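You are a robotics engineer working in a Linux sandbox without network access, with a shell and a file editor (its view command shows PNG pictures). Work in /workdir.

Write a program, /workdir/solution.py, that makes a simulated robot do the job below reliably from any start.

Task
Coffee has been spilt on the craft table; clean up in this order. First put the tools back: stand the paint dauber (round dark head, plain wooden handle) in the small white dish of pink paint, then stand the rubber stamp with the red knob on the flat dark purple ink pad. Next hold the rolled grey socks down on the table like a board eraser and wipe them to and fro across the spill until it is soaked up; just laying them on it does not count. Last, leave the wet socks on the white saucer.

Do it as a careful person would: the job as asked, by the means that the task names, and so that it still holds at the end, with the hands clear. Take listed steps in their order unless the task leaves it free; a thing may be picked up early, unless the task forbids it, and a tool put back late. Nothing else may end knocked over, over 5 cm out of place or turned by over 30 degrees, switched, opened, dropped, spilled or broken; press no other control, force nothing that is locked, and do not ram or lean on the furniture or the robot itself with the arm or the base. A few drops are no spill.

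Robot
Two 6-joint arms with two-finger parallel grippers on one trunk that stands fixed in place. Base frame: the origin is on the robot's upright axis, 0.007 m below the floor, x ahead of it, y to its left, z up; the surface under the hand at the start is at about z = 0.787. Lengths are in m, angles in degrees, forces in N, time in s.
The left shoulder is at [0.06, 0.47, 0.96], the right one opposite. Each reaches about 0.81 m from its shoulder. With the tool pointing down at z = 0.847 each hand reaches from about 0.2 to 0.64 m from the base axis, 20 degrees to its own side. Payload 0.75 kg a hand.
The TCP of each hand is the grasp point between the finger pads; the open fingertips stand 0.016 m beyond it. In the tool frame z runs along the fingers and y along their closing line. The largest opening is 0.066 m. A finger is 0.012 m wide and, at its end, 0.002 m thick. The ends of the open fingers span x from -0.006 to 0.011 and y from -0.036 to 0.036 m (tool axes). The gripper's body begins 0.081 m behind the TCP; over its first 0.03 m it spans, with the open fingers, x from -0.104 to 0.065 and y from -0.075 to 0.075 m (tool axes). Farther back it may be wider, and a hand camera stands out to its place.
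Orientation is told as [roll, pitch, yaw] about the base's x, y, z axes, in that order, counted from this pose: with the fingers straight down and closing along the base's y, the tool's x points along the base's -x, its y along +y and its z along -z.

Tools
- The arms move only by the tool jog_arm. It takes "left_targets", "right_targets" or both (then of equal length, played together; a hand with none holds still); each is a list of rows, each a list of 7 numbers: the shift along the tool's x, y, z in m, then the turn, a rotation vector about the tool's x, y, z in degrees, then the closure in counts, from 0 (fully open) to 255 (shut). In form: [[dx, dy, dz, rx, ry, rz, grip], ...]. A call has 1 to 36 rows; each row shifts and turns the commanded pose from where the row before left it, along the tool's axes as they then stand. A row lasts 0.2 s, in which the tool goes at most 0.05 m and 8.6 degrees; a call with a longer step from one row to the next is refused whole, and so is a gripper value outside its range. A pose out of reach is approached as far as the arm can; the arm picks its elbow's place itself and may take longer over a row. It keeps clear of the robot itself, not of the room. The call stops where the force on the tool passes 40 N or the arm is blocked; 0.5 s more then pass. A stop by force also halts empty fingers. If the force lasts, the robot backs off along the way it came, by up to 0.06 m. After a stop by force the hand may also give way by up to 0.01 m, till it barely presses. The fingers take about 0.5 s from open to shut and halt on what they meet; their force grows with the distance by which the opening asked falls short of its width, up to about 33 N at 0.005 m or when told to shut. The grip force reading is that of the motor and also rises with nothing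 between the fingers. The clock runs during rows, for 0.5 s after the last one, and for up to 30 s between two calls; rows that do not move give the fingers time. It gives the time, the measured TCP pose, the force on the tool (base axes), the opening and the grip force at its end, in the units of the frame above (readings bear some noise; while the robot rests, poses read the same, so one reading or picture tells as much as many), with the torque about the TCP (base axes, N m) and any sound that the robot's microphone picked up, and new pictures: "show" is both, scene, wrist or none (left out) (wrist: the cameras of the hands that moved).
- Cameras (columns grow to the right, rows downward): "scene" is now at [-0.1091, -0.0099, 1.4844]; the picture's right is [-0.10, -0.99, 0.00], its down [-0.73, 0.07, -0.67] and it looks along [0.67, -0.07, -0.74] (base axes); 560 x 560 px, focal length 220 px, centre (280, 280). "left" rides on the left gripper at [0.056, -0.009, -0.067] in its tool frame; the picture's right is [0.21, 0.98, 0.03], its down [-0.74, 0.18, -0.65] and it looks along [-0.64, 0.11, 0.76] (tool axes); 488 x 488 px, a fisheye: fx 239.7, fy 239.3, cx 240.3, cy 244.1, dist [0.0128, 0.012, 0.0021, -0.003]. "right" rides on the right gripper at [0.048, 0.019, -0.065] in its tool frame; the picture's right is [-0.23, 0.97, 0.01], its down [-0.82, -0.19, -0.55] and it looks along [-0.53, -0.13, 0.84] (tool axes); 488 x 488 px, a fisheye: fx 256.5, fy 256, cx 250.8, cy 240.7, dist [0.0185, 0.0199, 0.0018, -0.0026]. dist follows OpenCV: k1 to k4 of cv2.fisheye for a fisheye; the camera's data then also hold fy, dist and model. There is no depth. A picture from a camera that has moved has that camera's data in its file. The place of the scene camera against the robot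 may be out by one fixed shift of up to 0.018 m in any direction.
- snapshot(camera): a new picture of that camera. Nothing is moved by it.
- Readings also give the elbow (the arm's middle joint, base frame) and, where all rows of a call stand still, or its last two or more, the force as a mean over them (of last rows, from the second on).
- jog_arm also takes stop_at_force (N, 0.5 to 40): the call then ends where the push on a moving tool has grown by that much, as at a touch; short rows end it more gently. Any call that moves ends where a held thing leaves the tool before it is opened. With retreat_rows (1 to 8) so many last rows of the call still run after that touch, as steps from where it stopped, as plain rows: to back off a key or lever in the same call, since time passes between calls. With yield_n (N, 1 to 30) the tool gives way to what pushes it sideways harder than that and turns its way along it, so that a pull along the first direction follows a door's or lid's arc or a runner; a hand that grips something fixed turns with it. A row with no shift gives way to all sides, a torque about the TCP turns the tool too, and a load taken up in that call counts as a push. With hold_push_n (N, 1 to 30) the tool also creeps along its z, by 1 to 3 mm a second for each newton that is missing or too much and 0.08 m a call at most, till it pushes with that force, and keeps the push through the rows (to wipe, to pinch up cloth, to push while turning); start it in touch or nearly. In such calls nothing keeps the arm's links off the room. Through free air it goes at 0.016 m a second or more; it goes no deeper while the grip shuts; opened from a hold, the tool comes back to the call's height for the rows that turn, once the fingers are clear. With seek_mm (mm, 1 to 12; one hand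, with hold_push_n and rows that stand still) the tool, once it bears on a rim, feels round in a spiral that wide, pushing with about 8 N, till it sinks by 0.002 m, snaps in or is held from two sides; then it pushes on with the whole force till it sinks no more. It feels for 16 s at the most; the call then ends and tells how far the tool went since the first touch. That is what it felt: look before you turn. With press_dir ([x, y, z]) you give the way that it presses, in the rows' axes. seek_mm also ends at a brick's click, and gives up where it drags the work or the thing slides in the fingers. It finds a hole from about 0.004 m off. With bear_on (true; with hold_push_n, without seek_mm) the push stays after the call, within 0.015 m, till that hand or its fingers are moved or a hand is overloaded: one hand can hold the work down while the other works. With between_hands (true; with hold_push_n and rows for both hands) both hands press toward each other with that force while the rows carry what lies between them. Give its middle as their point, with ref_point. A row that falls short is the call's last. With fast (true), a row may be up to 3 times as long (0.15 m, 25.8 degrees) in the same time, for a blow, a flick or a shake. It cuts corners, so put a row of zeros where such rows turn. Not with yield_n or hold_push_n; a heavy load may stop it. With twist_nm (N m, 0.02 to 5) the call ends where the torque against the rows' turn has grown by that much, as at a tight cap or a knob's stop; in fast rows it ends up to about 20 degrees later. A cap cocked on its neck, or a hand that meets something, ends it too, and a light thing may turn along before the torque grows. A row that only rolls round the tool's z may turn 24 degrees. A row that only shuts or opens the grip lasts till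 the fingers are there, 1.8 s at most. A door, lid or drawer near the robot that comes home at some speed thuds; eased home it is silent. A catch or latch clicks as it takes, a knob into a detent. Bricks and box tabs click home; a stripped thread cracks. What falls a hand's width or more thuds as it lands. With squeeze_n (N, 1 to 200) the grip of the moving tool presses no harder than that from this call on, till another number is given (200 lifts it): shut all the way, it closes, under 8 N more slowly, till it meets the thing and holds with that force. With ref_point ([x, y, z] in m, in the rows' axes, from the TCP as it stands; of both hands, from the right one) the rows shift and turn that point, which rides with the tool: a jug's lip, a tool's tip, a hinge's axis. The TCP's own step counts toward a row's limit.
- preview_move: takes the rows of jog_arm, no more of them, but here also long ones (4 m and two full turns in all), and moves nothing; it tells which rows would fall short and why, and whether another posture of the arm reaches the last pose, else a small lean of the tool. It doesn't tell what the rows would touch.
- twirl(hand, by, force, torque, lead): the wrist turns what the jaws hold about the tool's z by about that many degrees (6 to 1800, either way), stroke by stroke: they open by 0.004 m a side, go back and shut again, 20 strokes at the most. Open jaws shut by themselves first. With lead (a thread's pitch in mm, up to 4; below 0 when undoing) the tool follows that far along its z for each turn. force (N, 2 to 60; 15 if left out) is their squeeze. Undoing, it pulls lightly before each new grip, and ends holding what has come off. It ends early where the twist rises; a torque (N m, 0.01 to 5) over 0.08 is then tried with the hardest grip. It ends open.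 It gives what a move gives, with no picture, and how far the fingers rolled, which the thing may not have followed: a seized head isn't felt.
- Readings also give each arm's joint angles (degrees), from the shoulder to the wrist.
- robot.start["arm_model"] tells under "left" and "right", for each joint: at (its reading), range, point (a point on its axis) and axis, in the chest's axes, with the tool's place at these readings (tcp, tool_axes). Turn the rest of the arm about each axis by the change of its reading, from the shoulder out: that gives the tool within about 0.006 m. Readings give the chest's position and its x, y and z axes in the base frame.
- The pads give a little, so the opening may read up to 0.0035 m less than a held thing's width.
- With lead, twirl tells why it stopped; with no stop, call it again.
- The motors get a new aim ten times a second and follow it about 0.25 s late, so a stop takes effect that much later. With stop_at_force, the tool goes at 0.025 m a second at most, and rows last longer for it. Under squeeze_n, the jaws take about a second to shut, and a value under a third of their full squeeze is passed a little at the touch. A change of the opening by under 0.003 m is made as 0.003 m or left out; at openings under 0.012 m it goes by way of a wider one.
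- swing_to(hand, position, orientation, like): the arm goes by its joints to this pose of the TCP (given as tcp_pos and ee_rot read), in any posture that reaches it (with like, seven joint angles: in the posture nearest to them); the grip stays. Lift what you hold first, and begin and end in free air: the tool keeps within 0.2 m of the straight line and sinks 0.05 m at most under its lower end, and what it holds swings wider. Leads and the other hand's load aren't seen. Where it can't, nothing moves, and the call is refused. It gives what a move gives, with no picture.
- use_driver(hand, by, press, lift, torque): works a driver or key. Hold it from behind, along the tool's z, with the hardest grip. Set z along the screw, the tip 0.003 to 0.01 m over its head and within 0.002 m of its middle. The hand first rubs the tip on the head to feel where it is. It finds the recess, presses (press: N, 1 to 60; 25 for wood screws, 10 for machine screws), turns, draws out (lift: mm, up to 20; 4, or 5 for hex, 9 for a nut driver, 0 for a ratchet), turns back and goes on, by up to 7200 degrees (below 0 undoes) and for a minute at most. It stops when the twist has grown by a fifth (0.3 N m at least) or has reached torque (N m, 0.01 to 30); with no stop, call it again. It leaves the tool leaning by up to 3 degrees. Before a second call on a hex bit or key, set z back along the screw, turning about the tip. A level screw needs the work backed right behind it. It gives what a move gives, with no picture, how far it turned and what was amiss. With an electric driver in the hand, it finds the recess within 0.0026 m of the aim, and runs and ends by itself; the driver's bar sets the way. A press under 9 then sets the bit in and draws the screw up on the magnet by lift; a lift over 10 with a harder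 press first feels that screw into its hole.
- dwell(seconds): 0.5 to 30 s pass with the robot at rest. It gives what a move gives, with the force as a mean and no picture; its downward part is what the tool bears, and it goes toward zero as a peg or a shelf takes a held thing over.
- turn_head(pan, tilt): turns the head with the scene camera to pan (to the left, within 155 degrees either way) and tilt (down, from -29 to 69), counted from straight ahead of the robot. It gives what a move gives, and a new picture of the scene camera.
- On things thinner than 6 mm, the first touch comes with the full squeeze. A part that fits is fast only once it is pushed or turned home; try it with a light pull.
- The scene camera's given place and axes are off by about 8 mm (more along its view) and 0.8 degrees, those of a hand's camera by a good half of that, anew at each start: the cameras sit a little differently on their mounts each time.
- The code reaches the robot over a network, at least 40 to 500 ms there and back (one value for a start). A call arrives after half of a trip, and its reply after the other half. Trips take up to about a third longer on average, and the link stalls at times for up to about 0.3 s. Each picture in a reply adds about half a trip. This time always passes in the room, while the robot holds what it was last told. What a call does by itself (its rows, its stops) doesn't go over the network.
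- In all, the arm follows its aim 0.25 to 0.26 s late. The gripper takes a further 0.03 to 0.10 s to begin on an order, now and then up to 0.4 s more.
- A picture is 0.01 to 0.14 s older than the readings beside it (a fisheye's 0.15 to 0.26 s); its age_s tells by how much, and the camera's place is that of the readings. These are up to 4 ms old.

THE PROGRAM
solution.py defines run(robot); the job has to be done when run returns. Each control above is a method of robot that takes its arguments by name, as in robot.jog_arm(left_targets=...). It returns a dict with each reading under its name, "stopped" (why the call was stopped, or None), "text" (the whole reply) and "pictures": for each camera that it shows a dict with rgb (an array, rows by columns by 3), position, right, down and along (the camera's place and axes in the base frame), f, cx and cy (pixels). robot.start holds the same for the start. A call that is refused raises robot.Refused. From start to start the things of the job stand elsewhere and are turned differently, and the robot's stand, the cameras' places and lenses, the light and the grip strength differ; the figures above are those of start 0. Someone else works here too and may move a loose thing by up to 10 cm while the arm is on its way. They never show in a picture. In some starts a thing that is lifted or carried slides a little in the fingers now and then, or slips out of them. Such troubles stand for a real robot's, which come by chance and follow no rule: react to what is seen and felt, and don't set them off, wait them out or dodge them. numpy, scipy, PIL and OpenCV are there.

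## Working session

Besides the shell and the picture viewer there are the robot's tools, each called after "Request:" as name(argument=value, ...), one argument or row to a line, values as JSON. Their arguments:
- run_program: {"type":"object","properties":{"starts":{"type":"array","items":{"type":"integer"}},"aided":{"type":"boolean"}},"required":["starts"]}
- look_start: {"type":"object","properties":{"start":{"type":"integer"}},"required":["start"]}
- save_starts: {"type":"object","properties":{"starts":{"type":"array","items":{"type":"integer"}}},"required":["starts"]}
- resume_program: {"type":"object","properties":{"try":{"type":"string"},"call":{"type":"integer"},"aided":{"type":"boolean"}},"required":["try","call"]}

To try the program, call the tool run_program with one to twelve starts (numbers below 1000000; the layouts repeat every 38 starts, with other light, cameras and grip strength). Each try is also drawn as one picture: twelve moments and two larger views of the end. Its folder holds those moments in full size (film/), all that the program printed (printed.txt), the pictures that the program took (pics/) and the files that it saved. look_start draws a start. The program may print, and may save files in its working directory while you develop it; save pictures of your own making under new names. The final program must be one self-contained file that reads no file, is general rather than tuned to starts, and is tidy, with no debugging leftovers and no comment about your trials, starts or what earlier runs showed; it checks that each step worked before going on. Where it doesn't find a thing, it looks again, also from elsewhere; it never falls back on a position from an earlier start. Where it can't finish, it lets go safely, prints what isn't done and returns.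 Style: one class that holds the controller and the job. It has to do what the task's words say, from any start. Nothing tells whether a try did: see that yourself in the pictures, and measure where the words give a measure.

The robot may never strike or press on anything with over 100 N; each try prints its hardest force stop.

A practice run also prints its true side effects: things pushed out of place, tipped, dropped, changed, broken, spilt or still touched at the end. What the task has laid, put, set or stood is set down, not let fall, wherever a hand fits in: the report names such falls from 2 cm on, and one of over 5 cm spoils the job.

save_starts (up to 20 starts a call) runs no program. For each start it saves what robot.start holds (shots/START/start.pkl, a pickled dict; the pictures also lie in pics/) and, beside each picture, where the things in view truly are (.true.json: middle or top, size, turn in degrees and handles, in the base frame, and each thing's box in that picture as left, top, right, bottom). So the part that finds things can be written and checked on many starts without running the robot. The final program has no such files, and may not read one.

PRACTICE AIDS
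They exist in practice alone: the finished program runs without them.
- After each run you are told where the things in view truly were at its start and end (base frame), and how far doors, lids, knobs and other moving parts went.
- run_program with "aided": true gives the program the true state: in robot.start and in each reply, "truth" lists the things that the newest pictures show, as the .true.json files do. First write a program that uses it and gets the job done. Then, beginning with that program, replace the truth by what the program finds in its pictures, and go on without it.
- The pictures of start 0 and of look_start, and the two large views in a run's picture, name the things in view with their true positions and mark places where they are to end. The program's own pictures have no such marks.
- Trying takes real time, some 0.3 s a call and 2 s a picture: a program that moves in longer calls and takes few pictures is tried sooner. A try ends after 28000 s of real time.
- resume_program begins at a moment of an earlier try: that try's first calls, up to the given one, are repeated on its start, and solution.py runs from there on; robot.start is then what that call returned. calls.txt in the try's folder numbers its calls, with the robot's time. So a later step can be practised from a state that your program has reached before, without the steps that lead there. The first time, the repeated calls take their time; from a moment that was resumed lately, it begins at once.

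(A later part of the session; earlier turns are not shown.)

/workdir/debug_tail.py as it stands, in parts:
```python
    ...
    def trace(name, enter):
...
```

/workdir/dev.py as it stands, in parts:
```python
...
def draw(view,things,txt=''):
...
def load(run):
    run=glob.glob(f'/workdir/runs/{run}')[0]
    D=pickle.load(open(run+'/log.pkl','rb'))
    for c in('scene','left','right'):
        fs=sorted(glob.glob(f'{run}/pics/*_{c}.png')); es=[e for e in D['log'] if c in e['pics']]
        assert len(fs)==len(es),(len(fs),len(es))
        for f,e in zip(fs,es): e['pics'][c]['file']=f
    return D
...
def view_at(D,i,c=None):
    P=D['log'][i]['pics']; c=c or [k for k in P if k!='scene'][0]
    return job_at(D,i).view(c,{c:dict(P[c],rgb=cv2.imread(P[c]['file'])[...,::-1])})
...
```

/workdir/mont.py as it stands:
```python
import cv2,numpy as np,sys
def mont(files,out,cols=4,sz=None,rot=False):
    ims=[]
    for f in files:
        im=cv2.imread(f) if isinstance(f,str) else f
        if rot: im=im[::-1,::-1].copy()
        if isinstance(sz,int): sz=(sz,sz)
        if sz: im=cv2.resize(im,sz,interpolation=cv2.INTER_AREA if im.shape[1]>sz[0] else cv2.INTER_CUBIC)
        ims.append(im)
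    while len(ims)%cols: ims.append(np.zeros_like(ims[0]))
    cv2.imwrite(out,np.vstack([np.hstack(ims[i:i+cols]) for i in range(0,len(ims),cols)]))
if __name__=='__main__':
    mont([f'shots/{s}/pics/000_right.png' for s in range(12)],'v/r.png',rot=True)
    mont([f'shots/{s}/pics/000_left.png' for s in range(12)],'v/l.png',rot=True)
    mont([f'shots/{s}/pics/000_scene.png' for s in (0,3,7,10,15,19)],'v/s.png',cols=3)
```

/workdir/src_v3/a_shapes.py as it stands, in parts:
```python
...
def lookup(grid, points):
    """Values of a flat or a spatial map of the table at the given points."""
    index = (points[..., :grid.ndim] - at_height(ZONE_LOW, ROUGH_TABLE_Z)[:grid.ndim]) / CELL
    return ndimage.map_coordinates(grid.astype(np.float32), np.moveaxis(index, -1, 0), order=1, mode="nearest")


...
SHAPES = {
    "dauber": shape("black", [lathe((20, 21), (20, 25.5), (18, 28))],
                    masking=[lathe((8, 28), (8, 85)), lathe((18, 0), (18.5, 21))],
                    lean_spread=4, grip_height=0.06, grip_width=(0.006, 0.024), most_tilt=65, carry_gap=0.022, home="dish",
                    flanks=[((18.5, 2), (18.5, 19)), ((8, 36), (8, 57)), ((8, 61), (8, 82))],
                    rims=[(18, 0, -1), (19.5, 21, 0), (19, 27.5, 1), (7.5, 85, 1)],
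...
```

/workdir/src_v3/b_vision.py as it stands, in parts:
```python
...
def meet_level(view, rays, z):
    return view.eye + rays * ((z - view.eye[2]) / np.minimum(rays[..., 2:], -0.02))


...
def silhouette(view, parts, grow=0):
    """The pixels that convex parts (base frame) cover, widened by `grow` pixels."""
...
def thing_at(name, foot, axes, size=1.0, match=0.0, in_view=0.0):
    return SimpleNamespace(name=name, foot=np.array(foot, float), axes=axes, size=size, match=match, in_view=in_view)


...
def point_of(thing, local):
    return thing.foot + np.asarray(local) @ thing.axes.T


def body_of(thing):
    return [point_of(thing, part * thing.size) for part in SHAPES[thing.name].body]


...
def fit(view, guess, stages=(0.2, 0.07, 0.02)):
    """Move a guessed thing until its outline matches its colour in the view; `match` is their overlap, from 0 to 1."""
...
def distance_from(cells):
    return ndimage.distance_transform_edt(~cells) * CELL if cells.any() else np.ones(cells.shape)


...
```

Request:
run_program(
  starts=[0,5,44,46],
  aided=true,
)

```text
start 0: the program ran to its end; ended at 287 s after 111 calls; force stops 0; side effects: none; picture: runs/017_start0/film.png
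truly, at the start (base frame, m): paint dauber middle [0.634, -0.067, 0.829], turned -115.0 degrees; dish of pink paint middle [0.568, 0.022, 0.799], turned 50.0 degrees; rubber stamp middle [0.571, -0.149, 0.823], turned 28.0 degrees; ink pad middle [0.518, 0.17, 0.795], turned 106.0 degrees; rolled socks middle [0.417, -0.185, 0.812], turned 110.0 degrees; saucer middle [0.358, 0.209, 0.796], turned -167.0 degrees; ticket in a laminating pouch middle [0.599, 0.216, 0.787], turned -178.0 degrees; badge blank with its print middle [0.555, 0.333, 0.789], turned 98.0 degrees; label maker q key middle [0.555, -0.322, 0.826], slid to -0.0 (shut 0.0, open 0.003); label maker a key middle [0.546, -0.343, 0.826], slid to -0.0 (shut 0.0, open 0.003); label maker z key middle [0.538, -0.364, 0.826], slid to -0.0 (shut 0.0, open 0.003); label maker power switch middle [0.592, -0.293, 0.829], slid to 0.0 (shut 0.0, open 0.014); label maker w key middle [0.568, -0.335, 0.826], slid to -0.0 (shut 0.0, open 0.003); label maker s key middle [0.559, -0.356, 0.826], slid to -0.0 (shut 0.0, open 0.003); label maker x key middle [0.551, -0.377, 0.826], slid to -0.0 (shut 0.0, open 0.003); label maker e key middle [0.58, -0.347, 0.826], slid to -0.0 (shut 0.0, open 0.003)
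truly, at the end (base frame, m): paint dauber middle [0.56, 0.021, 0.835], turned -73.0 degrees; dish of pink paint middle [0.568, 0.022, 0.799], turned 50.0 degrees; rubber stamp middle [0.521, 0.164, 0.839], turned 126.0 degrees; ink pad middle [0.518, 0.171, 0.795], turned 106.0 degrees; rolled socks middle [0.417, -0.185, 0.812], turned 110.0 degrees; saucer middle [0.356, 0.207, 0.796], turned -164.0 degrees; plywood door sign middle [0.4, 0.64, 0.793], turned -88.0 degrees; label maker clear button middle [0.544, -0.405, 0.826], slid to -0.0 (shut 0.0, open 0.003); label maker z key middle [0.538, -0.364, 0.826], slid to -0.0 (shut 0.0, open 0.003); label maker a key middle [0.546, -0.343, 0.826], slid to -0.0 (shut 0.0, open 0.003); label maker b key middle [0.589, -0.415, 0.826], slid to -0.0 (shut 0.0, open 0.003); label maker print button middle [0.601, -0.461, 0.826], slid to -0.0 (shut 0.0, open 0.003); label maker n key middle [0.601, -0.428, 0.826], slid to -0.0 (shut 0.0, open 0.003); label maker m key middle [0.614, -0.441, 0.826], slid to -0.0 (shut 0.0, open 0.003); label maker h key middle [0.61, -0.407, 0.826], slid to -0.0 (shut 0.0, open 0.003); coaster with a transfer middle [0.561, 0.605, 0.789], turned -85.0 degrees
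truly, parts that move: label maker q key slides from 0 (shut) to 3 (open) mm: -0 at the start, -0 to -0 on the way, -0 at the end; label maker a key slides from 0 (shut) to 3 (open) mm: -0 at the start, -0 to -0 on the way, -0 at the end; label maker z key slides from 0 (shut) to 3 (open) mm: -0 at the start, -0 to -0 on the way, -0 at the end; label maker power switch slides from 0 (shut) to 14 (open) mm: 0 at the start, 0 to 0 on the way, 0 at the end; label maker w key slides from 0 (shut) to 3 (open) mm: -0 at the start, -0 to -0 on the way, -0 at the end; label maker s key slides from 0 (shut) to 3 (open) mm: -0 at the start, -0 to -0 on the way, -0 at the end; label maker x key slides from 0 (shut) to 3 (open) mm: -0 at the start, -0 to -0 on the way, -0 at the end; label maker e key slides from 0 (shut) to 3 (open) mm: -0 at the start, -0 to -0 on the way, -0 at the end
dauber: it slipped out of the fingers
dauber: it slipped out of the fingers
dauber: the dauber lies differently than was thought
stamp: it slipped out of the fingers
tools done

start 5: the program ran to its end; ended at 299 s after 123 calls; force stops 0; side effects: none; picture: runs/017_start5/film.png
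truly, at the start (base frame, m): paint dauber middle [0.526, -0.336, 0.818], turned 35.0 degrees; dish of pink paint middle [0.527, -0.067, 0.788], turned -83.0 degrees; rubber stamp middle [0.47, -0.225, 0.812], turned -1.0 degrees; ink pad middle [0.449, 0.057, 0.783], turned 72.0 degrees; rolled socks middle [0.297, -0.283, 0.801], turned 13.0 degrees; saucer middle [0.342, 0.168, 0.786], turned -22.0 degrees; label maker z key middle [0.506, -0.48, 0.815], slid to -0.0 (shut 0.0, open 0.003); label maker a key middle [0.522, -0.464, 0.815], slid to -0.0 (shut 0.0, open 0.003); label maker q key middle [0.538, -0.448, 0.815], slid to -0.0 (shut 0.0, open 0.003); label maker x key middle [0.512, -0.496, 0.815], slid to -0.0 (shut 0.0, open 0.003); label maker s key middle [0.529, -0.48, 0.815], slid to -0.0 (shut 0.0, open 0.003); label maker clear button middle [0.496, -0.519, 0.815], slid to -0.0 (shut 0.0, open 0.003); label maker w key middle [0.545, -0.464, 0.815], slid to -0.0 (shut 0.0, open 0.003); label maker c key middle [0.519, -0.513, 0.815], slid to -0.0 (shut 0.0, open 0.003); label maker d key middle [0.535, -0.497, 0.815], slid to -0.0 (shut 0.0, open 0.003); label maker e key middle [0.551, -0.481, 0.815], slid to -0.0 (shut 0.0, open 0.003)
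truly, at the end (base frame, m): paint dauber middle [0.527, -0.061, 0.824], turned -26.0 degrees; dish of pink paint middle [0.527, -0.067, 0.788], turned -83.0 degrees; rubber stamp middle [0.453, 0.06, 0.827], turned 95.0 degrees; ink pad middle [0.449, 0.057, 0.783], turned 72.0 degrees; rolled socks middle [0.297, -0.283, 0.801], turned 13.0 degrees; saucer middle [0.342, 0.168, 0.786], turned -22.0 degrees; plywood door sign middle [0.404, 0.534, 0.782], turned -93.0 degrees; label maker clear button middle [0.496, -0.519, 0.815], slid to -0.0 (shut 0.0, open 0.003); label maker z key middle [0.506, -0.48, 0.815], slid to -0.0 (shut 0.0, open 0.003); label maker x key middle [0.512, -0.496, 0.815], slid to -0.0 (shut 0.0, open 0.003); label maker a key middle [0.522, -0.464, 0.815], slid to -0.0 (shut 0.0, open 0.003); label maker c key middle [0.519, -0.513, 0.815], slid to -0.0 (shut 0.0, open 0.003); label maker s key middle [0.529, -0.48, 0.815], slid to -0.0 (shut 0.0, open 0.003); label maker v key middle [0.526, -0.53, 0.815], slid to -0.0 (shut 0.0, open 0.003); label maker d key middle [0.535, -0.497, 0.815], slid to -0.0 (shut 0.0, open 0.003); label maker q key middle [0.538, -0.448, 0.815], slid to -0.0 (shut 0.0, open 0.003)
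truly, parts that move: label maker z key slides from 0 (shut) to 3 (open) mm: -0 at the start, -0 to -0 on the way, -0 at the end; label maker a key slides from 0 (shut) to 3 (open) mm: -0 at the start, -0 to -0 on the way, -0 at the end; label maker q key slides from 0 (shut) to 3 (open) mm: -0 at the start, -0 to -0 on the way, -0 at the end; label maker x key slides from 0 (shut) to 3 (open) mm: -0 at the start, -0 to -0 on the way, -0 at the end; label maker s key slides from 0 (shut) to 3 (open) mm: -0 at the start, -0 to -0 on the way, -0 at the end; label maker clear button slides from 0 (shut) to 3 (open) mm: -0 at the start, -0 to -0 on the way, -0 at the end; label maker w key slides from 0 (shut) to 3 (open) mm: -0 at the start, -0 to -0 on the way, -0 at the end; label maker c key slides from 0 (shut) to 3 (open) mm: -0 at the start, -0 to -0 on the way, -0 at the end
dauber: it slipped out of the fingers
stamp: it slipped out of the fingers
stamp: the stamp is no longer where it was
stamp: the stamp lies differently than was thought
tools done

start 44: the program ran to its end; ended at 380 s after 163 calls; force stops 1, the hardest at 40 N; side effects: none; picture: runs/017_start44/film.png
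truly, at the start (base frame, m): paint dauber middle [0.579, -0.082, 0.817], turned -169.0 degrees; dish of pink paint middle [0.549, 0.011, 0.787], turned -99.0 degrees; rubber stamp middle [0.508, -0.185, 0.811], turned 55.0 degrees; ink pad middle [0.462, 0.143, 0.782], turned 96.0 degrees; rolled socks middle [0.398, -0.336, 0.8], turned 126.0 degrees; saucer middle [0.332, 0.226, 0.785], turned -78.0 degrees; ticket in a laminating pouch middle [0.557, 0.199, 0.775], turned -178.0 degrees; badge blank with its print middle [0.503, 0.446, 0.777], turned 91.0 degrees; badge blank with its print middle [0.627, 0.362, 0.777], turned 155.0 degrees; label maker q key middle [0.556, -0.346, 0.814], slid to -0.0 (shut 0.0, open 0.003); label maker a key middle [0.544, -0.366, 0.814], slid to -0.0 (shut 0.0, open 0.003); label maker z key middle [0.531, -0.385, 0.814], slid to -0.0 (shut 0.0, open 0.003); label maker w key middle [0.566, -0.361, 0.814], slid to -0.0 (shut 0.0, open 0.003); label maker s key middle [0.554, -0.381, 0.814], slid to -0.0 (shut 0.0, open 0.003); badge blank with its print middle [0.603, 0.451, 0.777], turned 151.0 degrees; label maker power switch middle [0.599, -0.326, 0.817], slid to 0.0 (shut 0.0, open 0.014)
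truly, at the end (base frame, m): paint dauber middle [0.545, 0.011, 0.823], turned -163.0 degrees; dish of pink paint middle [0.549, 0.011, 0.787], turned -99.0 degrees; rubber stamp middle [0.465, 0.143, 0.826], turned 8.0 degrees; ink pad middle [0.462, 0.142, 0.782], turned 96.0 degrees; rolled socks middle [0.384, -0.342, 0.8], turned 124.0 degrees; saucer middle [0.332, 0.226, 0.785], turned -78.0 degrees; plywood door sign middle [0.356, 0.622, 0.781], turned -88.0 degrees; label maker clear button middle [0.53, -0.421, 0.814], slid to -0.0 (shut 0.0, open 0.003); badge blank with its print middle [0.503, 0.446, 0.777], turned 91.0 degrees; label maker z key middle [0.533, -0.38, 0.814], slid to -0.0 (shut 0.0, open 0.003); label maker x key middle [0.543, -0.395, 0.814], slid to -0.0 (shut 0.0, open 0.003); label maker c key middle [0.552, -0.411, 0.814], slid to -0.0 (shut 0.0, open 0.003); yarn ball middle [0.51, -0.613, 0.81], turned -25.0 degrees; label maker v key middle [0.562, -0.426, 0.814], slid to -0.0 (shut 0.0, open 0.003); label maker b key middle [0.571, -0.441, 0.814], slid to -0.0 (shut 0.0, open 0.003); label maker print button middle [0.572, -0.489, 0.814], slid to -0.0 (shut 0.0, open 0.003)
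truly, parts that move: label maker q key slides from 0 (shut) to 3 (open) mm: -0 at the start, -0 to -0 on the way, -0 at the end; label maker a key slides from 0 (shut) to 3 (open) mm: -0 at the start, -0 to -0 on the way, -0 at the end; label maker z key slides from 0 (shut) to 3 (open) mm: -0 at the start, -0 to -0 on the way, -0 at the end; label maker w key slides from 0 (shut) to 3 (open) mm: -0 at the start, -0 to -0 on the way, -0 at the end; label maker s key slides from 0 (shut) to 3 (open) mm: -0 at the start, -0 to -0 on the way, -0 at the end; label maker power switch slides from 0 (shut) to 14 (open) mm: 0 at the start, 0 to 0.1 on the way, 0 at the end; label maker clear button slides from 0 (shut) to 3 (open) mm: -0 at the start, -0 to -0 on the way, -0 at the end; label maker x key slides from 0 (shut) to 3 (open) mm: -0 at the start, -0 to -0 on the way, -0 at the end
dauber: it slipped out of the fingers
dauber: stopped in row 6 (right hand): the force on the tool passed its limit at 40 N (the readings are from after the stop); the commanded pose is now the measured one
dauber: the dauber lies differently than was thought
stamp: it slipped out of the fingers
tools done

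start 46: the program ran to its end; ended at 490 s after 199 calls; force stops 0; side effects: none; picture: runs/017_start46/film.png
truly, at the start (base frame, m): paint dauber middle [0.537, -0.087, 0.824], turned 172.0 degrees; dish of pink paint middle [0.469, 0.026, 0.794], turned 156.0 degrees; rubber stamp middle [0.439, -0.227, 0.818], turned 79.0 degrees; ink pad middle [0.466, 0.151, 0.789], turned 75.0 degrees; rolled socks middle [0.264, -0.301, 0.807], turned -157.0 degrees; saucer middle [0.328, 0.158, 0.791], turned -17.0 degrees; gift card middle [0.312, -0.768, 0.782], turned -97.0 degrees; ticket in a laminating pouch middle [0.577, 0.162, 0.782], turned 175.0 degrees; yarn ball middle [0.491, -0.663, 0.817], turned 20.0 degrees; rubber stamp middle [0.465, -0.862, 0.818], turned -95.0 degrees; gift card middle [0.298, -0.928, 0.782], turned -92.0 degrees; knitting mill yarn guide middle [0.616, -0.787, 0.964], slid to 0.0 (shut 0.0, open 0.014); badge blank with its print middle [0.599, 0.277, 0.784], turned 79.0 degrees; label maker clear button middle [0.458, -0.44, 0.82], slid to -0.0 (shut 0.0, open 0.003); badge blank with its print middle [0.624, 0.362, 0.784], turned 115.0 degrees; label maker x key middle [0.468, -0.414, 0.82], slid to -0.0 (shut 0.0, open 0.003)
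truly, at the end (base frame, m): paint dauber middle [0.468, 0.026, 0.829], turned 48.0 degrees; dish of pink paint middle [0.469, 0.026, 0.794], turned 156.0 degrees; rubber stamp middle [0.467, 0.149, 0.833], turned 148.0 degrees; ink pad middle [0.466, 0.151, 0.789], turned 75.0 degrees; rolled socks middle [0.264, -0.301, 0.807], turned -157.0 degrees; saucer middle [0.328, 0.158, 0.791], turned -17.0 degrees; label maker clear button middle [0.458, -0.44, 0.82], slid to -0.0 (shut 0.0, open 0.003); label maker x key middle [0.468, -0.414, 0.82], slid to -0.0 (shut 0.0, open 0.003); label maker c key middle [0.479, -0.428, 0.82], slid to -0.0 (shut 0.0, open 0.003); label maker v key middle [0.49, -0.442, 0.82], slid to -0.0 (shut 0.0, open 0.003); label maker b key middle [0.501, -0.456, 0.82], slid to -0.0 (shut 0.0, open 0.003); label maker d key middle [0.49, -0.408, 0.82], slid to -0.0 (shut 0.0, open 0.003); label maker f key middle [0.501, -0.422, 0.82], slid to -0.0 (shut 0.0, open 0.003); label maker print button middle [0.508, -0.503, 0.82], slid to -0.0 (shut 0.0, open 0.003); label maker n key middle [0.513, -0.47, 0.82], slid to -0.0 (shut 0.0, open 0.003); label maker g key middle [0.512, -0.436, 0.82], slid to -0.0 (shut 0.0, open 0.003)
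truly, parts that move: knitting mill yarn guide slides from 0 (shut) to 14 (open) mm: 0 at the start, 0 to 0 on the way, 0 at the end; label maker clear button slides from 0 (shut) to 3 (open) mm: -0 at the start, -0 to -0 on the way, -0 at the end; label maker x key slides from 0 (shut) to 3 (open) mm: -0 at the start, -0 to -0 on the way, -0 at the end; label maker z key slides from 0 (shut) to 3 (open) mm: -0 at the start, -0 to -0 on the way, -0 at the end; label maker a key slides from 0 (shut) to 3 (open) mm: -0 at the start, -0 to -0 on the way, -0 at the end; label maker s key slides from 0 (shut) to 3 (open) mm: -0 at the start, -0 to -0 on the way, -0 at the end; label maker q key slides from 0 (shut) to 3 (open) mm: -0 at the start, -0 to -0 on the way, -0 at the end; label maker w key slides from 0 (shut) to 3 (open) mm: -0 at the start, -0 to -0 on the way, -0 at the end
dauber: it slipped out of the fingers
stamp: it slipped out of the fingers
stamp: the fingers did not close on it
stamp: the fingers did not close on it
stamp: the fingers did not close on it
tools done
```

```bash
cd /workdir && grep -n -B22 -A4 'force on the tool passed' runs/017_start44/trace.txt | cut -c1-210 | head -50; grep -n -B7 'did not close' runs/017_start46/trace.txt | cut -c1-200 | head -40
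```

```text
41-  #17 t54.5 > search_with_hands dauber
42-   #18 r to [ 0.583 -0.269  0.94  21.002  8.   ] miss [ 0.8 -1.7 -2.9] play [ 1.  1. -1.] bias [-0.2  -0.44  0.05] F29 op 0.0658
43-   #19 r to [ 0.594 -0.269  0.94  20.613  8.   ] miss [ 1.5  1.3 -1.8] play [-0.9  1.  -1. ] bias [-0.07 -0.5  -0.23] F31 op 0.0658
44-   #20 r to [ 0.33 -0.47  1.05  0.    0.  ] miss [-2.9 -1.1  1.7] play [-1. -1.  1.] bias [-0.12 -0.9   0.25] F14 op 0.0658
45- #20 t68.2 > pick dauber
46-  #20 plan_pick = (right [   0.558   -0.306    0.787 -127.854  -30.   ])
47-  #21 r to [   0.539   -0.331    0.867 -127.854  -30.   ] miss [-1.3  3.7 -1.4] play [1. 1. 1.] bias [ 0.05 -0.51  0.13] F7 op 0.0658
48-  #21 scene dau:hidden sta:there0.95 soc:there0.96 dis:there0.99 pad:there0.99 sau:there1.00
49-  #21 sight = <dauber [ 0.601 -0.249  0.798] m0.86 v1.00 lean 105 yaw 51 err [24. 36. 38.] truetilt 102>
50-  #22 r to [   0.55    -0.312    0.825 -129.011  -30.   ] miss [ 0.9 -0.7 -1.6] play [ 1.  1. -1.] bias [-0.32 -0.53 -0.07] F16 op 0.0658
51-  #22 sight_again = <dauber [ 0.603 -0.246  0.793] m0.83 v1.00 lean 106 yaw 52 err [26. 39. 33.] truetilt 102>
52-  #23 r to [   0.553   -0.309    0.82  -128.305  -30.   ] miss [ 1.  -1.4  3.7] play [ 1.  1. -1.] bias [-0.25 -0.73  0.05] F24 op 0.0653
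53-  #23 sight_again = <dauber [ 0.604 -0.245  0.791] m0.83 v1.00 lean 105 yaw 52 err [27. 40. 31.] truetilt 102>
54-  #24 r to [   0.557   -0.305    0.806 -128.293  -30.   ] miss [ 4.2 -1.1 16.1] play [ 1.  1. -1.] bias [-0.1  -0.5   0.25] F35 op 0.0649
55-  #24 sight_again = <dauber [ 0.603 -0.25   0.799] m0.81 v1.00 lean 105 yaw 50 err [26. 34. 39.] truetilt 102>
56-  #25 r to [   0.554   -0.308    0.814 -129.685  -30.   ] miss [2.  2.3 8.2] play [ 1. -1.  1.] bias [0.07 0.45 1.  ] F21 op 0.066
57-  #25 sight_again = <dauber [ 0.603 -0.25   0.799] m0.82 v1.00 lean 105 yaw 50 err [26. 34. 39.] truetilt 102>
58-  #26 r to [   0.553   -0.308    0.814 -130.338  -30.   ] miss [3.5 2.3 8. ] play [0.3 1.  1. ] bias [-0.1  0.5  1. ] F23 op 0.066
59-  #26 sight_again = <dauber [ 0.603 -0.25   0.799] m0.82 v1.00 lean 105 yaw 49 err [26. 34. 39.] truetilt 102>
60-  #27 r to [   0.553   -0.308    0.815 -130.531  -30.   ] miss [3.4 2.1 7.6] play [-1.  1.  1.] bias [-0.24  0.5   1.  ] F22 op 0.0658
61-  #27 sight_again = <dauber [ 0.603 -0.25   0.799] m0.82 v1.00 lean 105 yaw 50 err [26. 34. 39.] truetilt 102>
62-  #27 t87.6 > set_grip right 116
63:   !! 29 jog_arm stopped in row 6 (right hand): the force on the tool passed its limit at 40 N (the readings are from after the stop); the commanded pose is now the measured one []
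64:   xx follow RuntimeError('stopped in row 6 (right hand): the force on the tool passed its limit at 40 N (the readings are from after the stop); the commanded pose is now the measured one')
65:  xx pick RuntimeError('stopped in row 6 (right hand): the force on the tool passed its limit at 40 N (the readings are from after the stop); the commanded pose is now the measured one')
66- #29 t91.0 > survey
67-  #30 r to [ 0.33 -0.47  1.05  0.    0.  ] miss [-5.9 -2.2 -3.6] play [-1. -1.  1.] bias [-0.37  0.5   1.  ] F9 op 0.0359
68-  #30 t98.2 > set_grip right 0
69-  #32 scene dau:hidden sta:there0.95 soc:there0.96 dis:there0.99 pad:there0.98 sau:there1.00
275-  #153 l to [  0.283   0.063   0.833 -91.366  15.   ] miss [-1.3 -1.4  0. ] play [-0.2 -1.   1. ] bias [-0.14 -0.38 -0.1 ] F18 op 0.066
276-  #153 sight_again = <stamp [0.276 0.073 0.794] m0.83 v1.00 lean 6 yaw -26 err [-6. 20. 12.] truetilt 0>
277-  #154 l to [  0.282   0.07    0.84  -91.366  15.   ] miss [ 1.1 -0.3  1. ] play [ 1. -1.  1.] bias [ 0.03 -0.43 -0.01] F16 op 0.066
278-  #154 sight_again = <stamp [0.273 0.077 0.804] m0.80 v1.00 lean 12 yaw -21 err [-9. 24. 22.] truetilt 0>
279-  #155 l to [  0.282   0.08    0.85  -91.366  15.   ] miss [-0.1  0.4 -0.4] play [ 1. -1.  1.] bias [-0.04 -0.44  0.18] F18 op 0.066
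280-  #155 sight_again = <stamp [0.27  0.081 0.811] m0.78 v1.00 lean 17 yaw -19 err [-12.  28.  29.] truetilt 0>
281-  #155 t379.6 > set_grip left 255
282:  xx pick RuntimeError('the fingers did not close on it')
--
297-  #163 l to [  0.283   0.065   0.837 -91.385  15.   ] miss [-1.1  0.9  0.7] play [ 1. -1.  1.] bias [-0.08 -0.28 -0.01] F18 op 0.066
298-  #163 sight_again = <stamp [0.275 0.074 0.797] m0.77 v1.00 lean 8 yaw -43 err [-7. 21. 15.] truetilt 0>
299-  #164 l to [  0.282   0.072   0.843 -91.385  15.   ] miss [ 1.1 -0.8  0.4] play [ 1. -1.  1.] bias [-0.03 -0.08 -0.23] F18 op 0.066
300-  #164 sight_again = <stamp [0.271 0.079 0.806] m0.76 v1.00 lean 14 yaw -38 err [-11.  26.  24.] truetilt 0>
301-  #165 l to [  0.283   0.081   0.851 -91.385  15.   ] miss [ 0.8  0.1 -0.4] play [ 1. -1.  1.] bias [-0.08 -0.19  0.01] F17 op 0.066
302-  #165 sight_again = <stamp [0.269 0.084 0.813] m0.76 v1.00 lean 18 yaw -36 err [-13.  31.  31.] truetilt 0>
303-  #165 t408.0 > set_grip left 255
304:  xx pick RuntimeError('the fingers did not close on it')
--
319-  #173 l to [  0.283   0.063   0.833 -91.364  15.   ] miss [-0.6 -0.9 -0.1] play [ 1. -1.  1.] bias [-0.23 -0.28 -0.1 ] F18 op 0.066
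320-  #173 sight_again = <stamp [0.278 0.072 0.791] m0.78 v1.00 lean 6 yaw -9 err [-4. 19.  9.] truetilt 0>
321-  #174 l to [  0.282   0.066   0.837 -91.364  15.   ] miss [-1.  -1.4  0.6] play [ 1. -1.  1.] bias [-0.13 -0.33 -0.02] F19 op 0.066
322-  #174 sight_again = <stamp [0.273 0.076 0.8  ] m0.84 v1.00 lean 9 yaw -5 err [-9. 23. 18.] truetilt 0>
323-  #175 l to [  0.282   0.074   0.846 -91.364  15.   ] miss [0.3 1.  1.2] play [ 1. -1.  1.] bias [ 0.02 -0.35  0.12] F19 op 0.066
324-  #175 sight_again = <stamp [0.271 0.081 0.809] m0.79 v1.00 lean 13 yaw -3 err [-11.  28.  27.] truetilt 0>
325-  #175 t436.4 > set_grip left 255
326:  xx pick RuntimeError('the fingers did not close on it')
```

```bash
cd /workdir && sed -n 262,282p runs/017_start46/trace.txt | cut -c1-170; sed -n 327,345p runs/017_start46/trace.txt | cut -c1-170; cat dev.py | head -60
```

```text
 #147 t356.1 > survey
  #148 r to [ 0.33 -0.47  1.05  0.    0.  ] miss [ 1.2  2.7 13.7] play [-1. -1.  1.] bias [ 0.12 -1.82 -0.95] F13 op 0.0656
  #149 scene dau:there0.94 sta:there0.92 soc:there0.97 dis:there0.98 pad:there0.99 sau:there0.99
  wet 1151 of 1140
 #149 t361.6 > pick stamp
  #149 plan_pick = (left [  0.27    0.058   0.83  -91.366  15.   ])
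  #150 l to [  0.271   0.074   0.91  -91.366  15.   ] miss [-0.5  2.3  0.9] play [-1.  1.  1.] bias [-0.09 -0.57  0.19] F7 op 0.066
  #150 scene dau:hidden sta:there0.92 soc:there0.98 dis:hidden pad:hidden sau:hidden
  #150 sight = <stamp [0.28  0.066 0.787] m0.96 v1.00 lean 1 yaw -28 err [-2. 13.  5.] truetilt 0>
  #151 l to [  0.281   0.07    0.873 -91.366  15.   ] miss [-2.   1.  -1.6] play [1.  1.  0.7] bias [-0.17 -0.26 -0.14] F6 op 0.066
  #151 sight_again = <stamp [0.281 0.065 0.784] m0.95 v1.00 lean 2 yaw -26 err [-1. 12.  2.] truetilt 0>
  #152 l to [  0.282   0.061   0.831 -91.366  15.   ] miss [ 2.  -1.5  0.5] play [-1.  1. -1.] bias [-0.06 -0.17 -0.55] F15 op 0.066
  #152 sight_again = <stamp [0.281 0.067 0.786] m0.78 v1.00 lean 2 yaw -30 err [-1. 14.  4.] truetilt 0>
  #153 l to [  0.283   0.063   0.833 -91.366  15.   ] miss [-1.3 -1.4  0. ] play [-0.2 -1.   1. ] bias [-0.14 -0.38 -0.1 ] F18 op 0.066
  #153 sight_again = <stamp [0.276 0.073 0.794] m0.83 v1.00 lean 6 yaw -26 err [-6. 20. 12.] truetilt 0>
  #154 l to [  0.282   0.07    0.84  -91.366  15.   ] miss [ 1.1 -0.3  1. ] play [ 1. -1.  1.] bias [ 0.03 -0.43 -0.01] F16 op 0.066
  #154 sight_again = <stamp [0.273 0.077 0.804] m0.80 v1.00 lean 12 yaw -21 err [-9. 24. 22.] truetilt 0>
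  #155 l to [  0.282   0.08    0.85  -91.366  15.   ] miss [-0.1  0.4 -0.4] play [ 1. -1.  1.] bias [-0.04 -0.44  0.18] F18 op 0.066
  #155 sight_again = <stamp [0.27  0.081 0.811] m0.78 v1.00 lean 17 yaw -19 err [-12.  28.  29.] truetilt 0>
  #155 t379.6 > set_grip left 255
  xx pick RuntimeError('the fingers did not close on it')
 #176 t438.4 > survey
  #176 t438.4 > set_grip left 0
  #178 l to [0.33 0.47 1.05 0.   0.  ] miss [-0.9  1.1  0. ] play [ 1.  -1.   0.9] bias [-0.05 -0.19  0.04] F11 op 0.066
  #179 scene dau:there0.94 sta:there0.93 soc:there0.98 dis:there0.98 pad:there0.99 sau:there0.99
  wet 1151 of 1141
 #179 t446.6 > pick stamp
  #179 plan_pick = (left [  0.28    0.061   0.833 -91.55   15.   ])
  #180 l to [  0.28    0.078   0.913 -91.55   15.   ] miss [-0.6  0.8  0.3] play [-1.  1.  1.] bias [-0.22 -0.07 -0.07] F7 op 0.066
  #180 scene dau:hidden sta:there0.96 soc:there0.97 dis:hidden pad:hidden sau:hidden
  #180 sight = <stamp [0.279 0.064 0.786] m0.97 v1.00 lean 1 yaw 12 err [-2. 12.  4.] truetilt 0>
  #181 l to [  0.28    0.068   0.873 -91.55   15.   ] miss [ 0.   1.6 -0.9] play [-1.  1.  1.] bias [-0.21  0.06 -0.23] F6 op 0.066
  #181 sight_again = <stamp [0.28  0.063 0.783] m0.96 v1.00 lean 2 yaw 10 err [-1. 11.  1.] truetilt 0>
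  #182 l to [  0.281   0.058   0.83  -91.55   15.   ] miss [ 0.3 -0.4 -0.1] play [-1.  1. -1.] bias [-0.3   0.16 -0.51] F13 op 0.066
  #182 sight_again = <stamp [0.279 0.067 0.787] m0.79 v1.00 lean 3 yaw 8 err [-2. 15.  5.] truetilt 0>
  #183 l to [  0.281   0.062   0.834 -91.55   15.   ] miss [-0.2 -2.   0.7] play [ 1. -1.  1.] bias [-0.31  0.09 -0.42] F19 op 0.066
  #183 sight_again = <stamp [0.278 0.068 0.791] m0.73 v1.00 lean 4 yaw 7 err [-3. 16.  9.] truetilt 0>
  #184 l to [  0.281   0.065   0.837 -91.55   15.   ] miss [-0.1 -0.1 -0.1] play [ 1. -1.  1.] bias [-0.19 -0.02 -0.1 ] F18 op 0.066
  #184 sight_again = <stamp [0.276 0.074 0.793] m0.73 v1.00 lean 9 yaw -1 err [-5. 22. 11.] truetilt 0>
  #184 t462.9 > set_grip left 255
import glob,pickle,json,time,sys
from mont import mont
for f in sorted(glob.glob('/workdir/src/[a-z]_*.py')): exec(compile(open(f).read(),f,'exec'))
np.set_printoptions(precision=3,suppress=True,linewidth=200)
TN={'dauber':'paint dauber','stamp':'rubber stamp','socks':'rolled socks','dish':'dish of pink paint','pad':'ink pad','saucer':'saucer'}
def rpose(r,h): return np.array(r[h+'_tcp_pos']),turn('xyz',r[h+'_ee_rot'])@np.diag([-1.,1,-1])
def shot(s):
    d=pickle.load(open(f'/workdir/shots/{s}/start.pkl','rb')); th={}
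    for c in['scene','left','right']:
        for t in json.load(open(f'/workdir/shots/{s}/pics/000_{c}.true.json'))['things']:
            if not(t['name']=='rubber stamp' and t['centre'][1]<-.6): th[t['name']]=t
    return d,{k:th[v] for k,v in TN.items()}
def draw(view,things,txt=''):
    im=view.rgb[...,::-1].copy()
    im[view.hidden]=im[view.hidden]*.7+(60,0,0)
    for t in things:
        if t is None: continue
        F=SHAPES[t.name]
        for parts,col in[([*F.masking]+([F.window] if F.window is not None else []),(255,255,0)),(F.coloured,(0,255,0))]:
            m=silhouette(view,[point_of(t,p*t.size) for p in parts]).astype(np.uint8)
            cv2.drawContours(im,cv2.findContours(m,cv2.RETR_LIST,cv2.CHAIN_APPROX_NONE)[0],-1,col,1)
    if view.lens is not None: im=im[::-1,::-1].copy()
    cv2.putText(im,txt,(3,16),0,.55,(255,255,255),2)
    return im
def lean(t): return np.degrees(np.arccos(np.clip(t.axes[2,2],-1,1)))
class _R: Refused=KeyError
def load(run):
    run=glob.glob(f'/workdir/runs/{run}')[0]
    D=pickle.load(open(run+'/log.pkl','rb'))
    for c in('scene','left','right'):
        fs=sorted(glob.glob(f'{run}/pics/*_{c}.png')); es=[e for e in D['log'] if c in e['pics']]
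        assert len(fs)==len(es),(len(fs),len(es))
        for f,e in zip(fs,es): e['pics'][c]['file']=f
    return D
def job_at(D,i):
    r=_R(); r.start=[e['r'] for e in D['log'][:i+1] if 'right_tcp_pos' in e['r']][-1]
    j=TableCleaner(r); j.gains=D['gains']
    for h in SIDES: j.arms[h].mount=D['mounts'][h]
    return j
def view_at(D,i,c=None):
    P=D['log'][i]['pics']; c=c or [k for k in P if k!='scene'][0]
    return job_at(D,i).view(c,{c:dict(P[c],rgb=cv2.imread(P[c]['file'])[...,::-1])})
def true_at(D,i,n):
    T=D['log'][i]['truth'][TN[n]]
    return thing_at(n,[*T['centre'][:2],T['foot_top_z'][0]],turn('z',T['yaw']+90*(n=='socks')))
def map_pic(m,strokes=()):
    _,wet,spill,clutter,free,things=m
    im=np.zeros((*wet.shape,3),np.uint8); im[free]=(120,170,200); im[spill]=(150,200,150); im[clutter]=(90,90,90); im[wet]=(20,40,160)
    for t in things.values():
        for p in body_of(t): im[footprint(p)&~ndimage.binary_erosion(footprint(p))]=(255,255,0)
    im=cv2.resize(im,None,fx=6,fy=6,interpolation=cv2.INTER_NEAREST)
    for s in strokes: cv2.polylines(im,[((s[:,:2]-ZONE_LOW)/CELL*6+3)[:,::-1].astype(np.int32)],False,(255,0,255),1)
    return im[::-1,::-1][:,int(.25/CELL*6):int(.95/CELL*6)].copy()
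def crop(D,i,p,r=70,c='scene'):
    v=view_at(D,i,c); x,y=project(v,np.array(p,float)).astype(int)
    return cv2.resize(v.rgb[max(y-r,0):y+r,max(x-r,0):x+r,::-1],(560,560),interpolation=cv2.INTER_CUBIC)
```

```bash
cd /workdir && cat mont.py && cat > t28.py <<'EOF'
from dev import *
D=load('017_start46')
ims=[]
th=thing_at('stamp',[0.28,0.066,0.787],np.eye(3))
for i in (151,152,153):
    v=view_at(D,i); th=fit(v,th)
    ims.append(draw(v,[th],f'{i} m{th.match:.2f}'))
for i in (151,152,153):
    v=view_at(D,i); m=(v.masks['red']*255).astype(np.uint8)[::-1,::-1]
    ims.append(cv2.merge([m,m,m]))
mont(ims,'v/a.png',3)
EOF
python t28.py
```

```text
import cv2,numpy as np,sys
def mont(files,out,cols=4,sz=None,rot=False):
    ims=[]
    for f in files:
        im=cv2.imread(f) if isinstance(f,str) else f
        if rot: im=im[::-1,::-1].copy()
        if isinstance(sz,int): sz=(sz,sz)
        if sz: im=cv2.resize(im,sz,interpolation=cv2.INTER_AREA if im.shape[1]>sz[0] else cv2.INTER_CUBIC)
        ims.append(im)
    while len(ims)%cols: ims.append(np.zeros_like(ims[0]))
    cv2.imwrite(out,np.vstack([np.hstack(ims[i:i+cols]) for i in range(0,len(ims),cols)]))
if __name__=='__main__':
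    mont([f'shots/{s}/pics/000_right.png' for s in range(12)],'v/r.png',rot=True)
    mont([f'shots/{s}/pics/000_left.png' for s in range(12)],'v/l.png',rot=True)
    mont([f'shots/{s}/pics/000_scene.png' for s in (0,3,7,10,15,19)],'v/s.png',cols=3)
```

View /workdir/v/a.png

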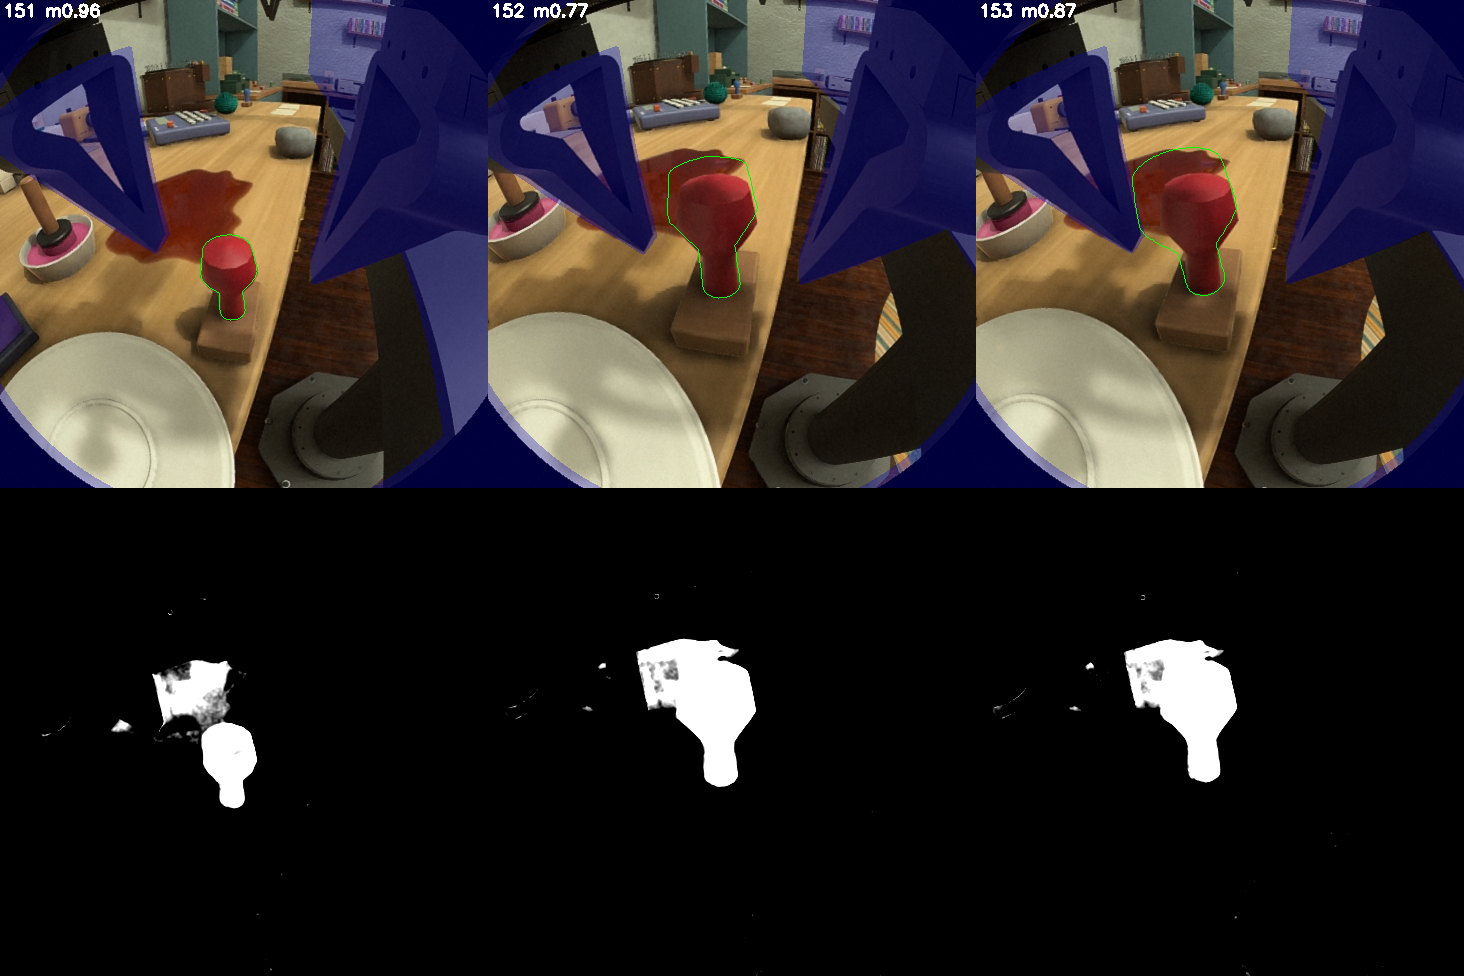

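```bash
cd /workdir && cat > t29.py <<'EOF'
from dev import *
import re,os
# knob vs coffee hue in hand views over all runs with logs
rows=[]
for run in sorted(glob.glob('runs/01[0-7]_*')):
    if not os.path.exists(run+'/log.pkl'): continue
    try: D=load(os.path.basename(run))
    except Exception as e: continue
    T=open(run+'/trace.txt').read(); done=set()
    for i,foot,m,ln in re.findall(r'#(\d+) sight = <stamp \[(.*?)\] m([\d.]+) v[\d.]+ lean (\d+)',T):
        i=int(i)
        if int(ln)>15 or float(m)<.9: continue
        c=[k for k in D['log'][i]['pics'] if k!='scene'][0]
        if c in done: continue
        done.add(c)
        v=view_at(D,i); th=fit(v,thing_at('stamp',[float(x) for x in foot.split()],np.eye(3)))
        k=ndimage.binary_erosion(silhouette(v,[point_of(th,p*th.size) for p in SHAPES['stamp'].coloured]),iterations=2)
        spill=D['maps'][0][2]
        w=ndimage.binary_erosion((lookup(distance_from(~spill),meet_level(v,v.rays,th.foot[2]))>.03)&~v.hidden&~silhouette(v,body_of(th),5),iterations=2)
        f=lambda a,m:np.percentile(a[m],[5,50,95]).round(2) if m.sum()>20 else None
        print(os.path.basename(run),c[0],'knob',f(v.hue,k).round(),f(v.sat,k),'coffee',*((f(v.hue,w).round(),f(v.sat,w)) if w.sum()>20 else ()),'wood',round(float(v.wood_hue)))
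EOF
python t29.py 2>&1 | awk '/coffee \[/' | sed 's/  */ /g; s/_start/_/' | tail -48
```

```text
011_17 l knob [ 3. 5. 10.] [0.73 0.78 0.81] coffee [28. 30. 32.] [0.94 0.99 1. ] wood 33
011_46 r knob [-1. 1. 8.] [0.64 0.69 0.73] coffee [11. 15. 17.] [0.7 0.77 0.83] wood 32
011_46 l knob [-5. -4. 4.] [0.65 0.72 0.79] coffee [ 4. 7. 31.] [0.45 0.67 0.83] wood 32
011_47 r knob [2. 4. 8.] [0.77 0.84 0.89] coffee [31. 31. 31.] [0.88 0.89 0.9 ] wood 31
011_47 l knob [-3. -1. 7.] [0.66 0.71 0.74] coffee [24. 26. 30.] [0.63 0.76 0.86] wood 29
011_49 l knob [-7. -5. -1.] [0.69 0.78 0.82] coffee [21. 27. 29.] [0.42 0.49 0.71] wood 29
011_53 r knob [-6. -3. 1.] [0.69 0.74 0.78] coffee [28. 30. 33.] [0.98 0.99 1. ] wood 30
011_56 r knob [-0. 2. 8.] [0.73 0.78 0.82] coffee [29. 31. 31.] [0.95 1. 1. ] wood 35
011_56 l knob [ 5. 7. 14.] [0.74 0.8 0.85] coffee [29. 31. 33.] [0.99 1. 1. ] wood 37
011_88 r knob [-7. -2. 2.] [0.67 0.77 0.8 ] coffee [ 5. 10. 13.] [0.57 0.8 0.85] wood 31
012_42 r knob [ 1. 6. 10.] [0.66 0.78 0.82] coffee [23. 26. 29.] [0.57 0.68 0.83] wood 32
012_48 r knob [ 4. 5. 11.] [0.71 0.8 0.85] coffee [21. 23. 34.] [0.52 0.79 0.88] wood 34
012_49 l knob [-7. -5. -1.] [0.68 0.78 0.82] coffee [22. 28. 29.] [0.42 0.45 0.7 ] wood 29
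012_53 r knob [-5. -3. 2.] [0.68 0.74 0.78] coffee [28. 30. 33.] [0.95 0.99 1. ] wood 30
012_56 r knob [-0. 3. 8.] [0.72 0.78 0.82] coffee [29. 31. 31.] [0.95 1. 1. ] wood 35
012_56 l knob [ 5. 8. 14.] [0.71 0.8 0.85] coffee [28. 31. 33.] [0.99 1. 1. ] wood 37
012_85 r knob [ 3. 7. 12.] [0.71 0.8 0.84] coffee [27. 28. 30.] [0.76 0.82 0.9 ] wood 33
012_85 l knob [ 8. 11. 16.] [0.8 0.85 0.91] coffee [28. 31. 32.] [0.72 0.92 1. ] wood 39
012_88 r knob [-7. -2. 3.] [0.68 0.77 0.8 ] coffee [ 4. 10. 13.] [0.56 0.8 0.85] wood 31
012_95 l knob [1. 2. 9.] [0.62 0.73 0.78] coffee [15. 18. 33.] [0.39 0.64 0.8 ] wood 33
013_54 r knob [-11. -9. -4.] [0.67 0.76 0.81] coffee [25. 27. 30.] [0.81 0.86 0.99] wood 29
013_54 l knob [-10. -7. -0.] [0.65 0.72 0.74] coffee [27. 29. 32.] [0.78 0.83 0.93] wood 30
013_76 r knob [-7. -5. -1.] [0.67 0.75 0.79] coffee [25. 26. 26.] [0.79 0.81 0.85] wood 34
013_76 l knob [-11. -9. -1.] [0.55 0.69 0.72] coffee [20. 22. 24.] [0.7 0.77 0.84] wood 32
013_77 l knob [-6. -2. 3.] [0.71 0.76 0.78] coffee [18. 19. 23.] [0.66 0.72 0.89] wood 36
013_83 l knob [-10. -7. -1.] [0.65 0.73 0.77] coffee [10. 13. 16.] [0.57 0.63 0.66] wood 31
013_85 l knob [ 8. 10. 17.] [0.79 0.84 0.89] coffee [29. 30. 32.] [0.83 0.96 1. ] wood 38
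013_86 r knob [-6. -4. 3.] [0.65 0.73 0.76] coffee [21. 23. 24.] [0.75 0.84 0.89] wood 33
013_9 l knob [-2. 0. 8.] [0.68 0.73 0.76] coffee [14. 16. 20.] [0.64 0.69 0.84] wood 34
014_5 r knob [ 3. 6. 12.] [0.72 0.78 0.84] coffee [24. 27. 29.] [0.76 0.83 0.88] wood 35
015_0 r knob [-9. -6. -2.] [0.7 0.79 0.82] coffee [18. 20. 32.] [0.45 0.81 0.87] wood 31
015_3 r knob [-3. -0. 3.] [0.69 0.74 0.77] coffee [12. 18. 20.] [0.43 0.61 0.64] wood 35
015_46 r knob [-1. 2. 6.] [0.66 0.71 0.74] coffee [11. 14. 17.] [0.7 0.77 0.84] wood 32
016_20 r knob [-1. 1. 6.] [0.65 0.7 0.72] coffee [19. 20. 21.] [0.77 0.81 0.84] wood 37
016_20 l knob [-7. -5. 5.] [0.6 0.72 0.79] coffee [10. 14. 17.] [0.69 0.84 0.96] wood 34
016_21 l knob [-0. 3. 8.] [0.69 0.77 0.82] coffee [27. 27. 29.] [0.96 0.99 1. ] wood 34
016_22 r knob [4. 6. 9.] [0.73 0.8 0.83] coffee [24. 26. 28.] [0.77 0.87 0.94] wood 38
016_22 l knob [-0. 3. 9.] [0.68 0.72 0.77] coffee [20. 25. 26.] [0.82 0.9 0.96] wood 37
016_23 r knob [ 4. 6. 10.] [0.8 0.89 0.92] coffee [26. 27. 28.] [0.9 0.95 0.98] wood 34
016_24 r knob [-1. 2. 7.] [0.72 0.79 0.83] coffee [27. 28. 31.] [0.96 0.99 1. ] wood 34
016_24 l knob [-9. -7. -0.] [0.59 0.73 0.79] coffee [19. 22. 26.] [0.67 0.87 1. ] wood 30
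017_0 r knob [-8. -6. -2.] [0.71 0.79 0.82] coffee [18. 20. 31.] [0.46 0.81 0.87] wood 31
017_0 l knob [-4. -2. 6.] [0.67 0.76 0.82] coffee [16. 28. 35.] [0.44 0.6 0.92] wood 34
017_44 r knob [-1. 2. 7.] [0.7 0.75 0.79] coffee [14. 17. 19.] [0.71 0.77 0.82] wood 31
017_44 l knob [ 1. 3. 10.] [0.69 0.77 0.81] coffee [14. 17. 22.] [0.7 0.84 0.95] wood 32
017_46 r knob [-1. 1. 7.] [0.65 0.69 0.73] coffee [11. 15. 17.] [0.7 0.77 0.83] wood 32
017_46 l knob [-6. -4. 5.] [0.55 0.69 0.79] coffee [ 6. 10. 32.] [0.46 0.77 0.92] wood 32
017_5 r knob [ 3. 6. 13.] [0.72 0.77 0.84] coffee [24. 27. 29.] [0.76 0.84 0.88] wood 35
```

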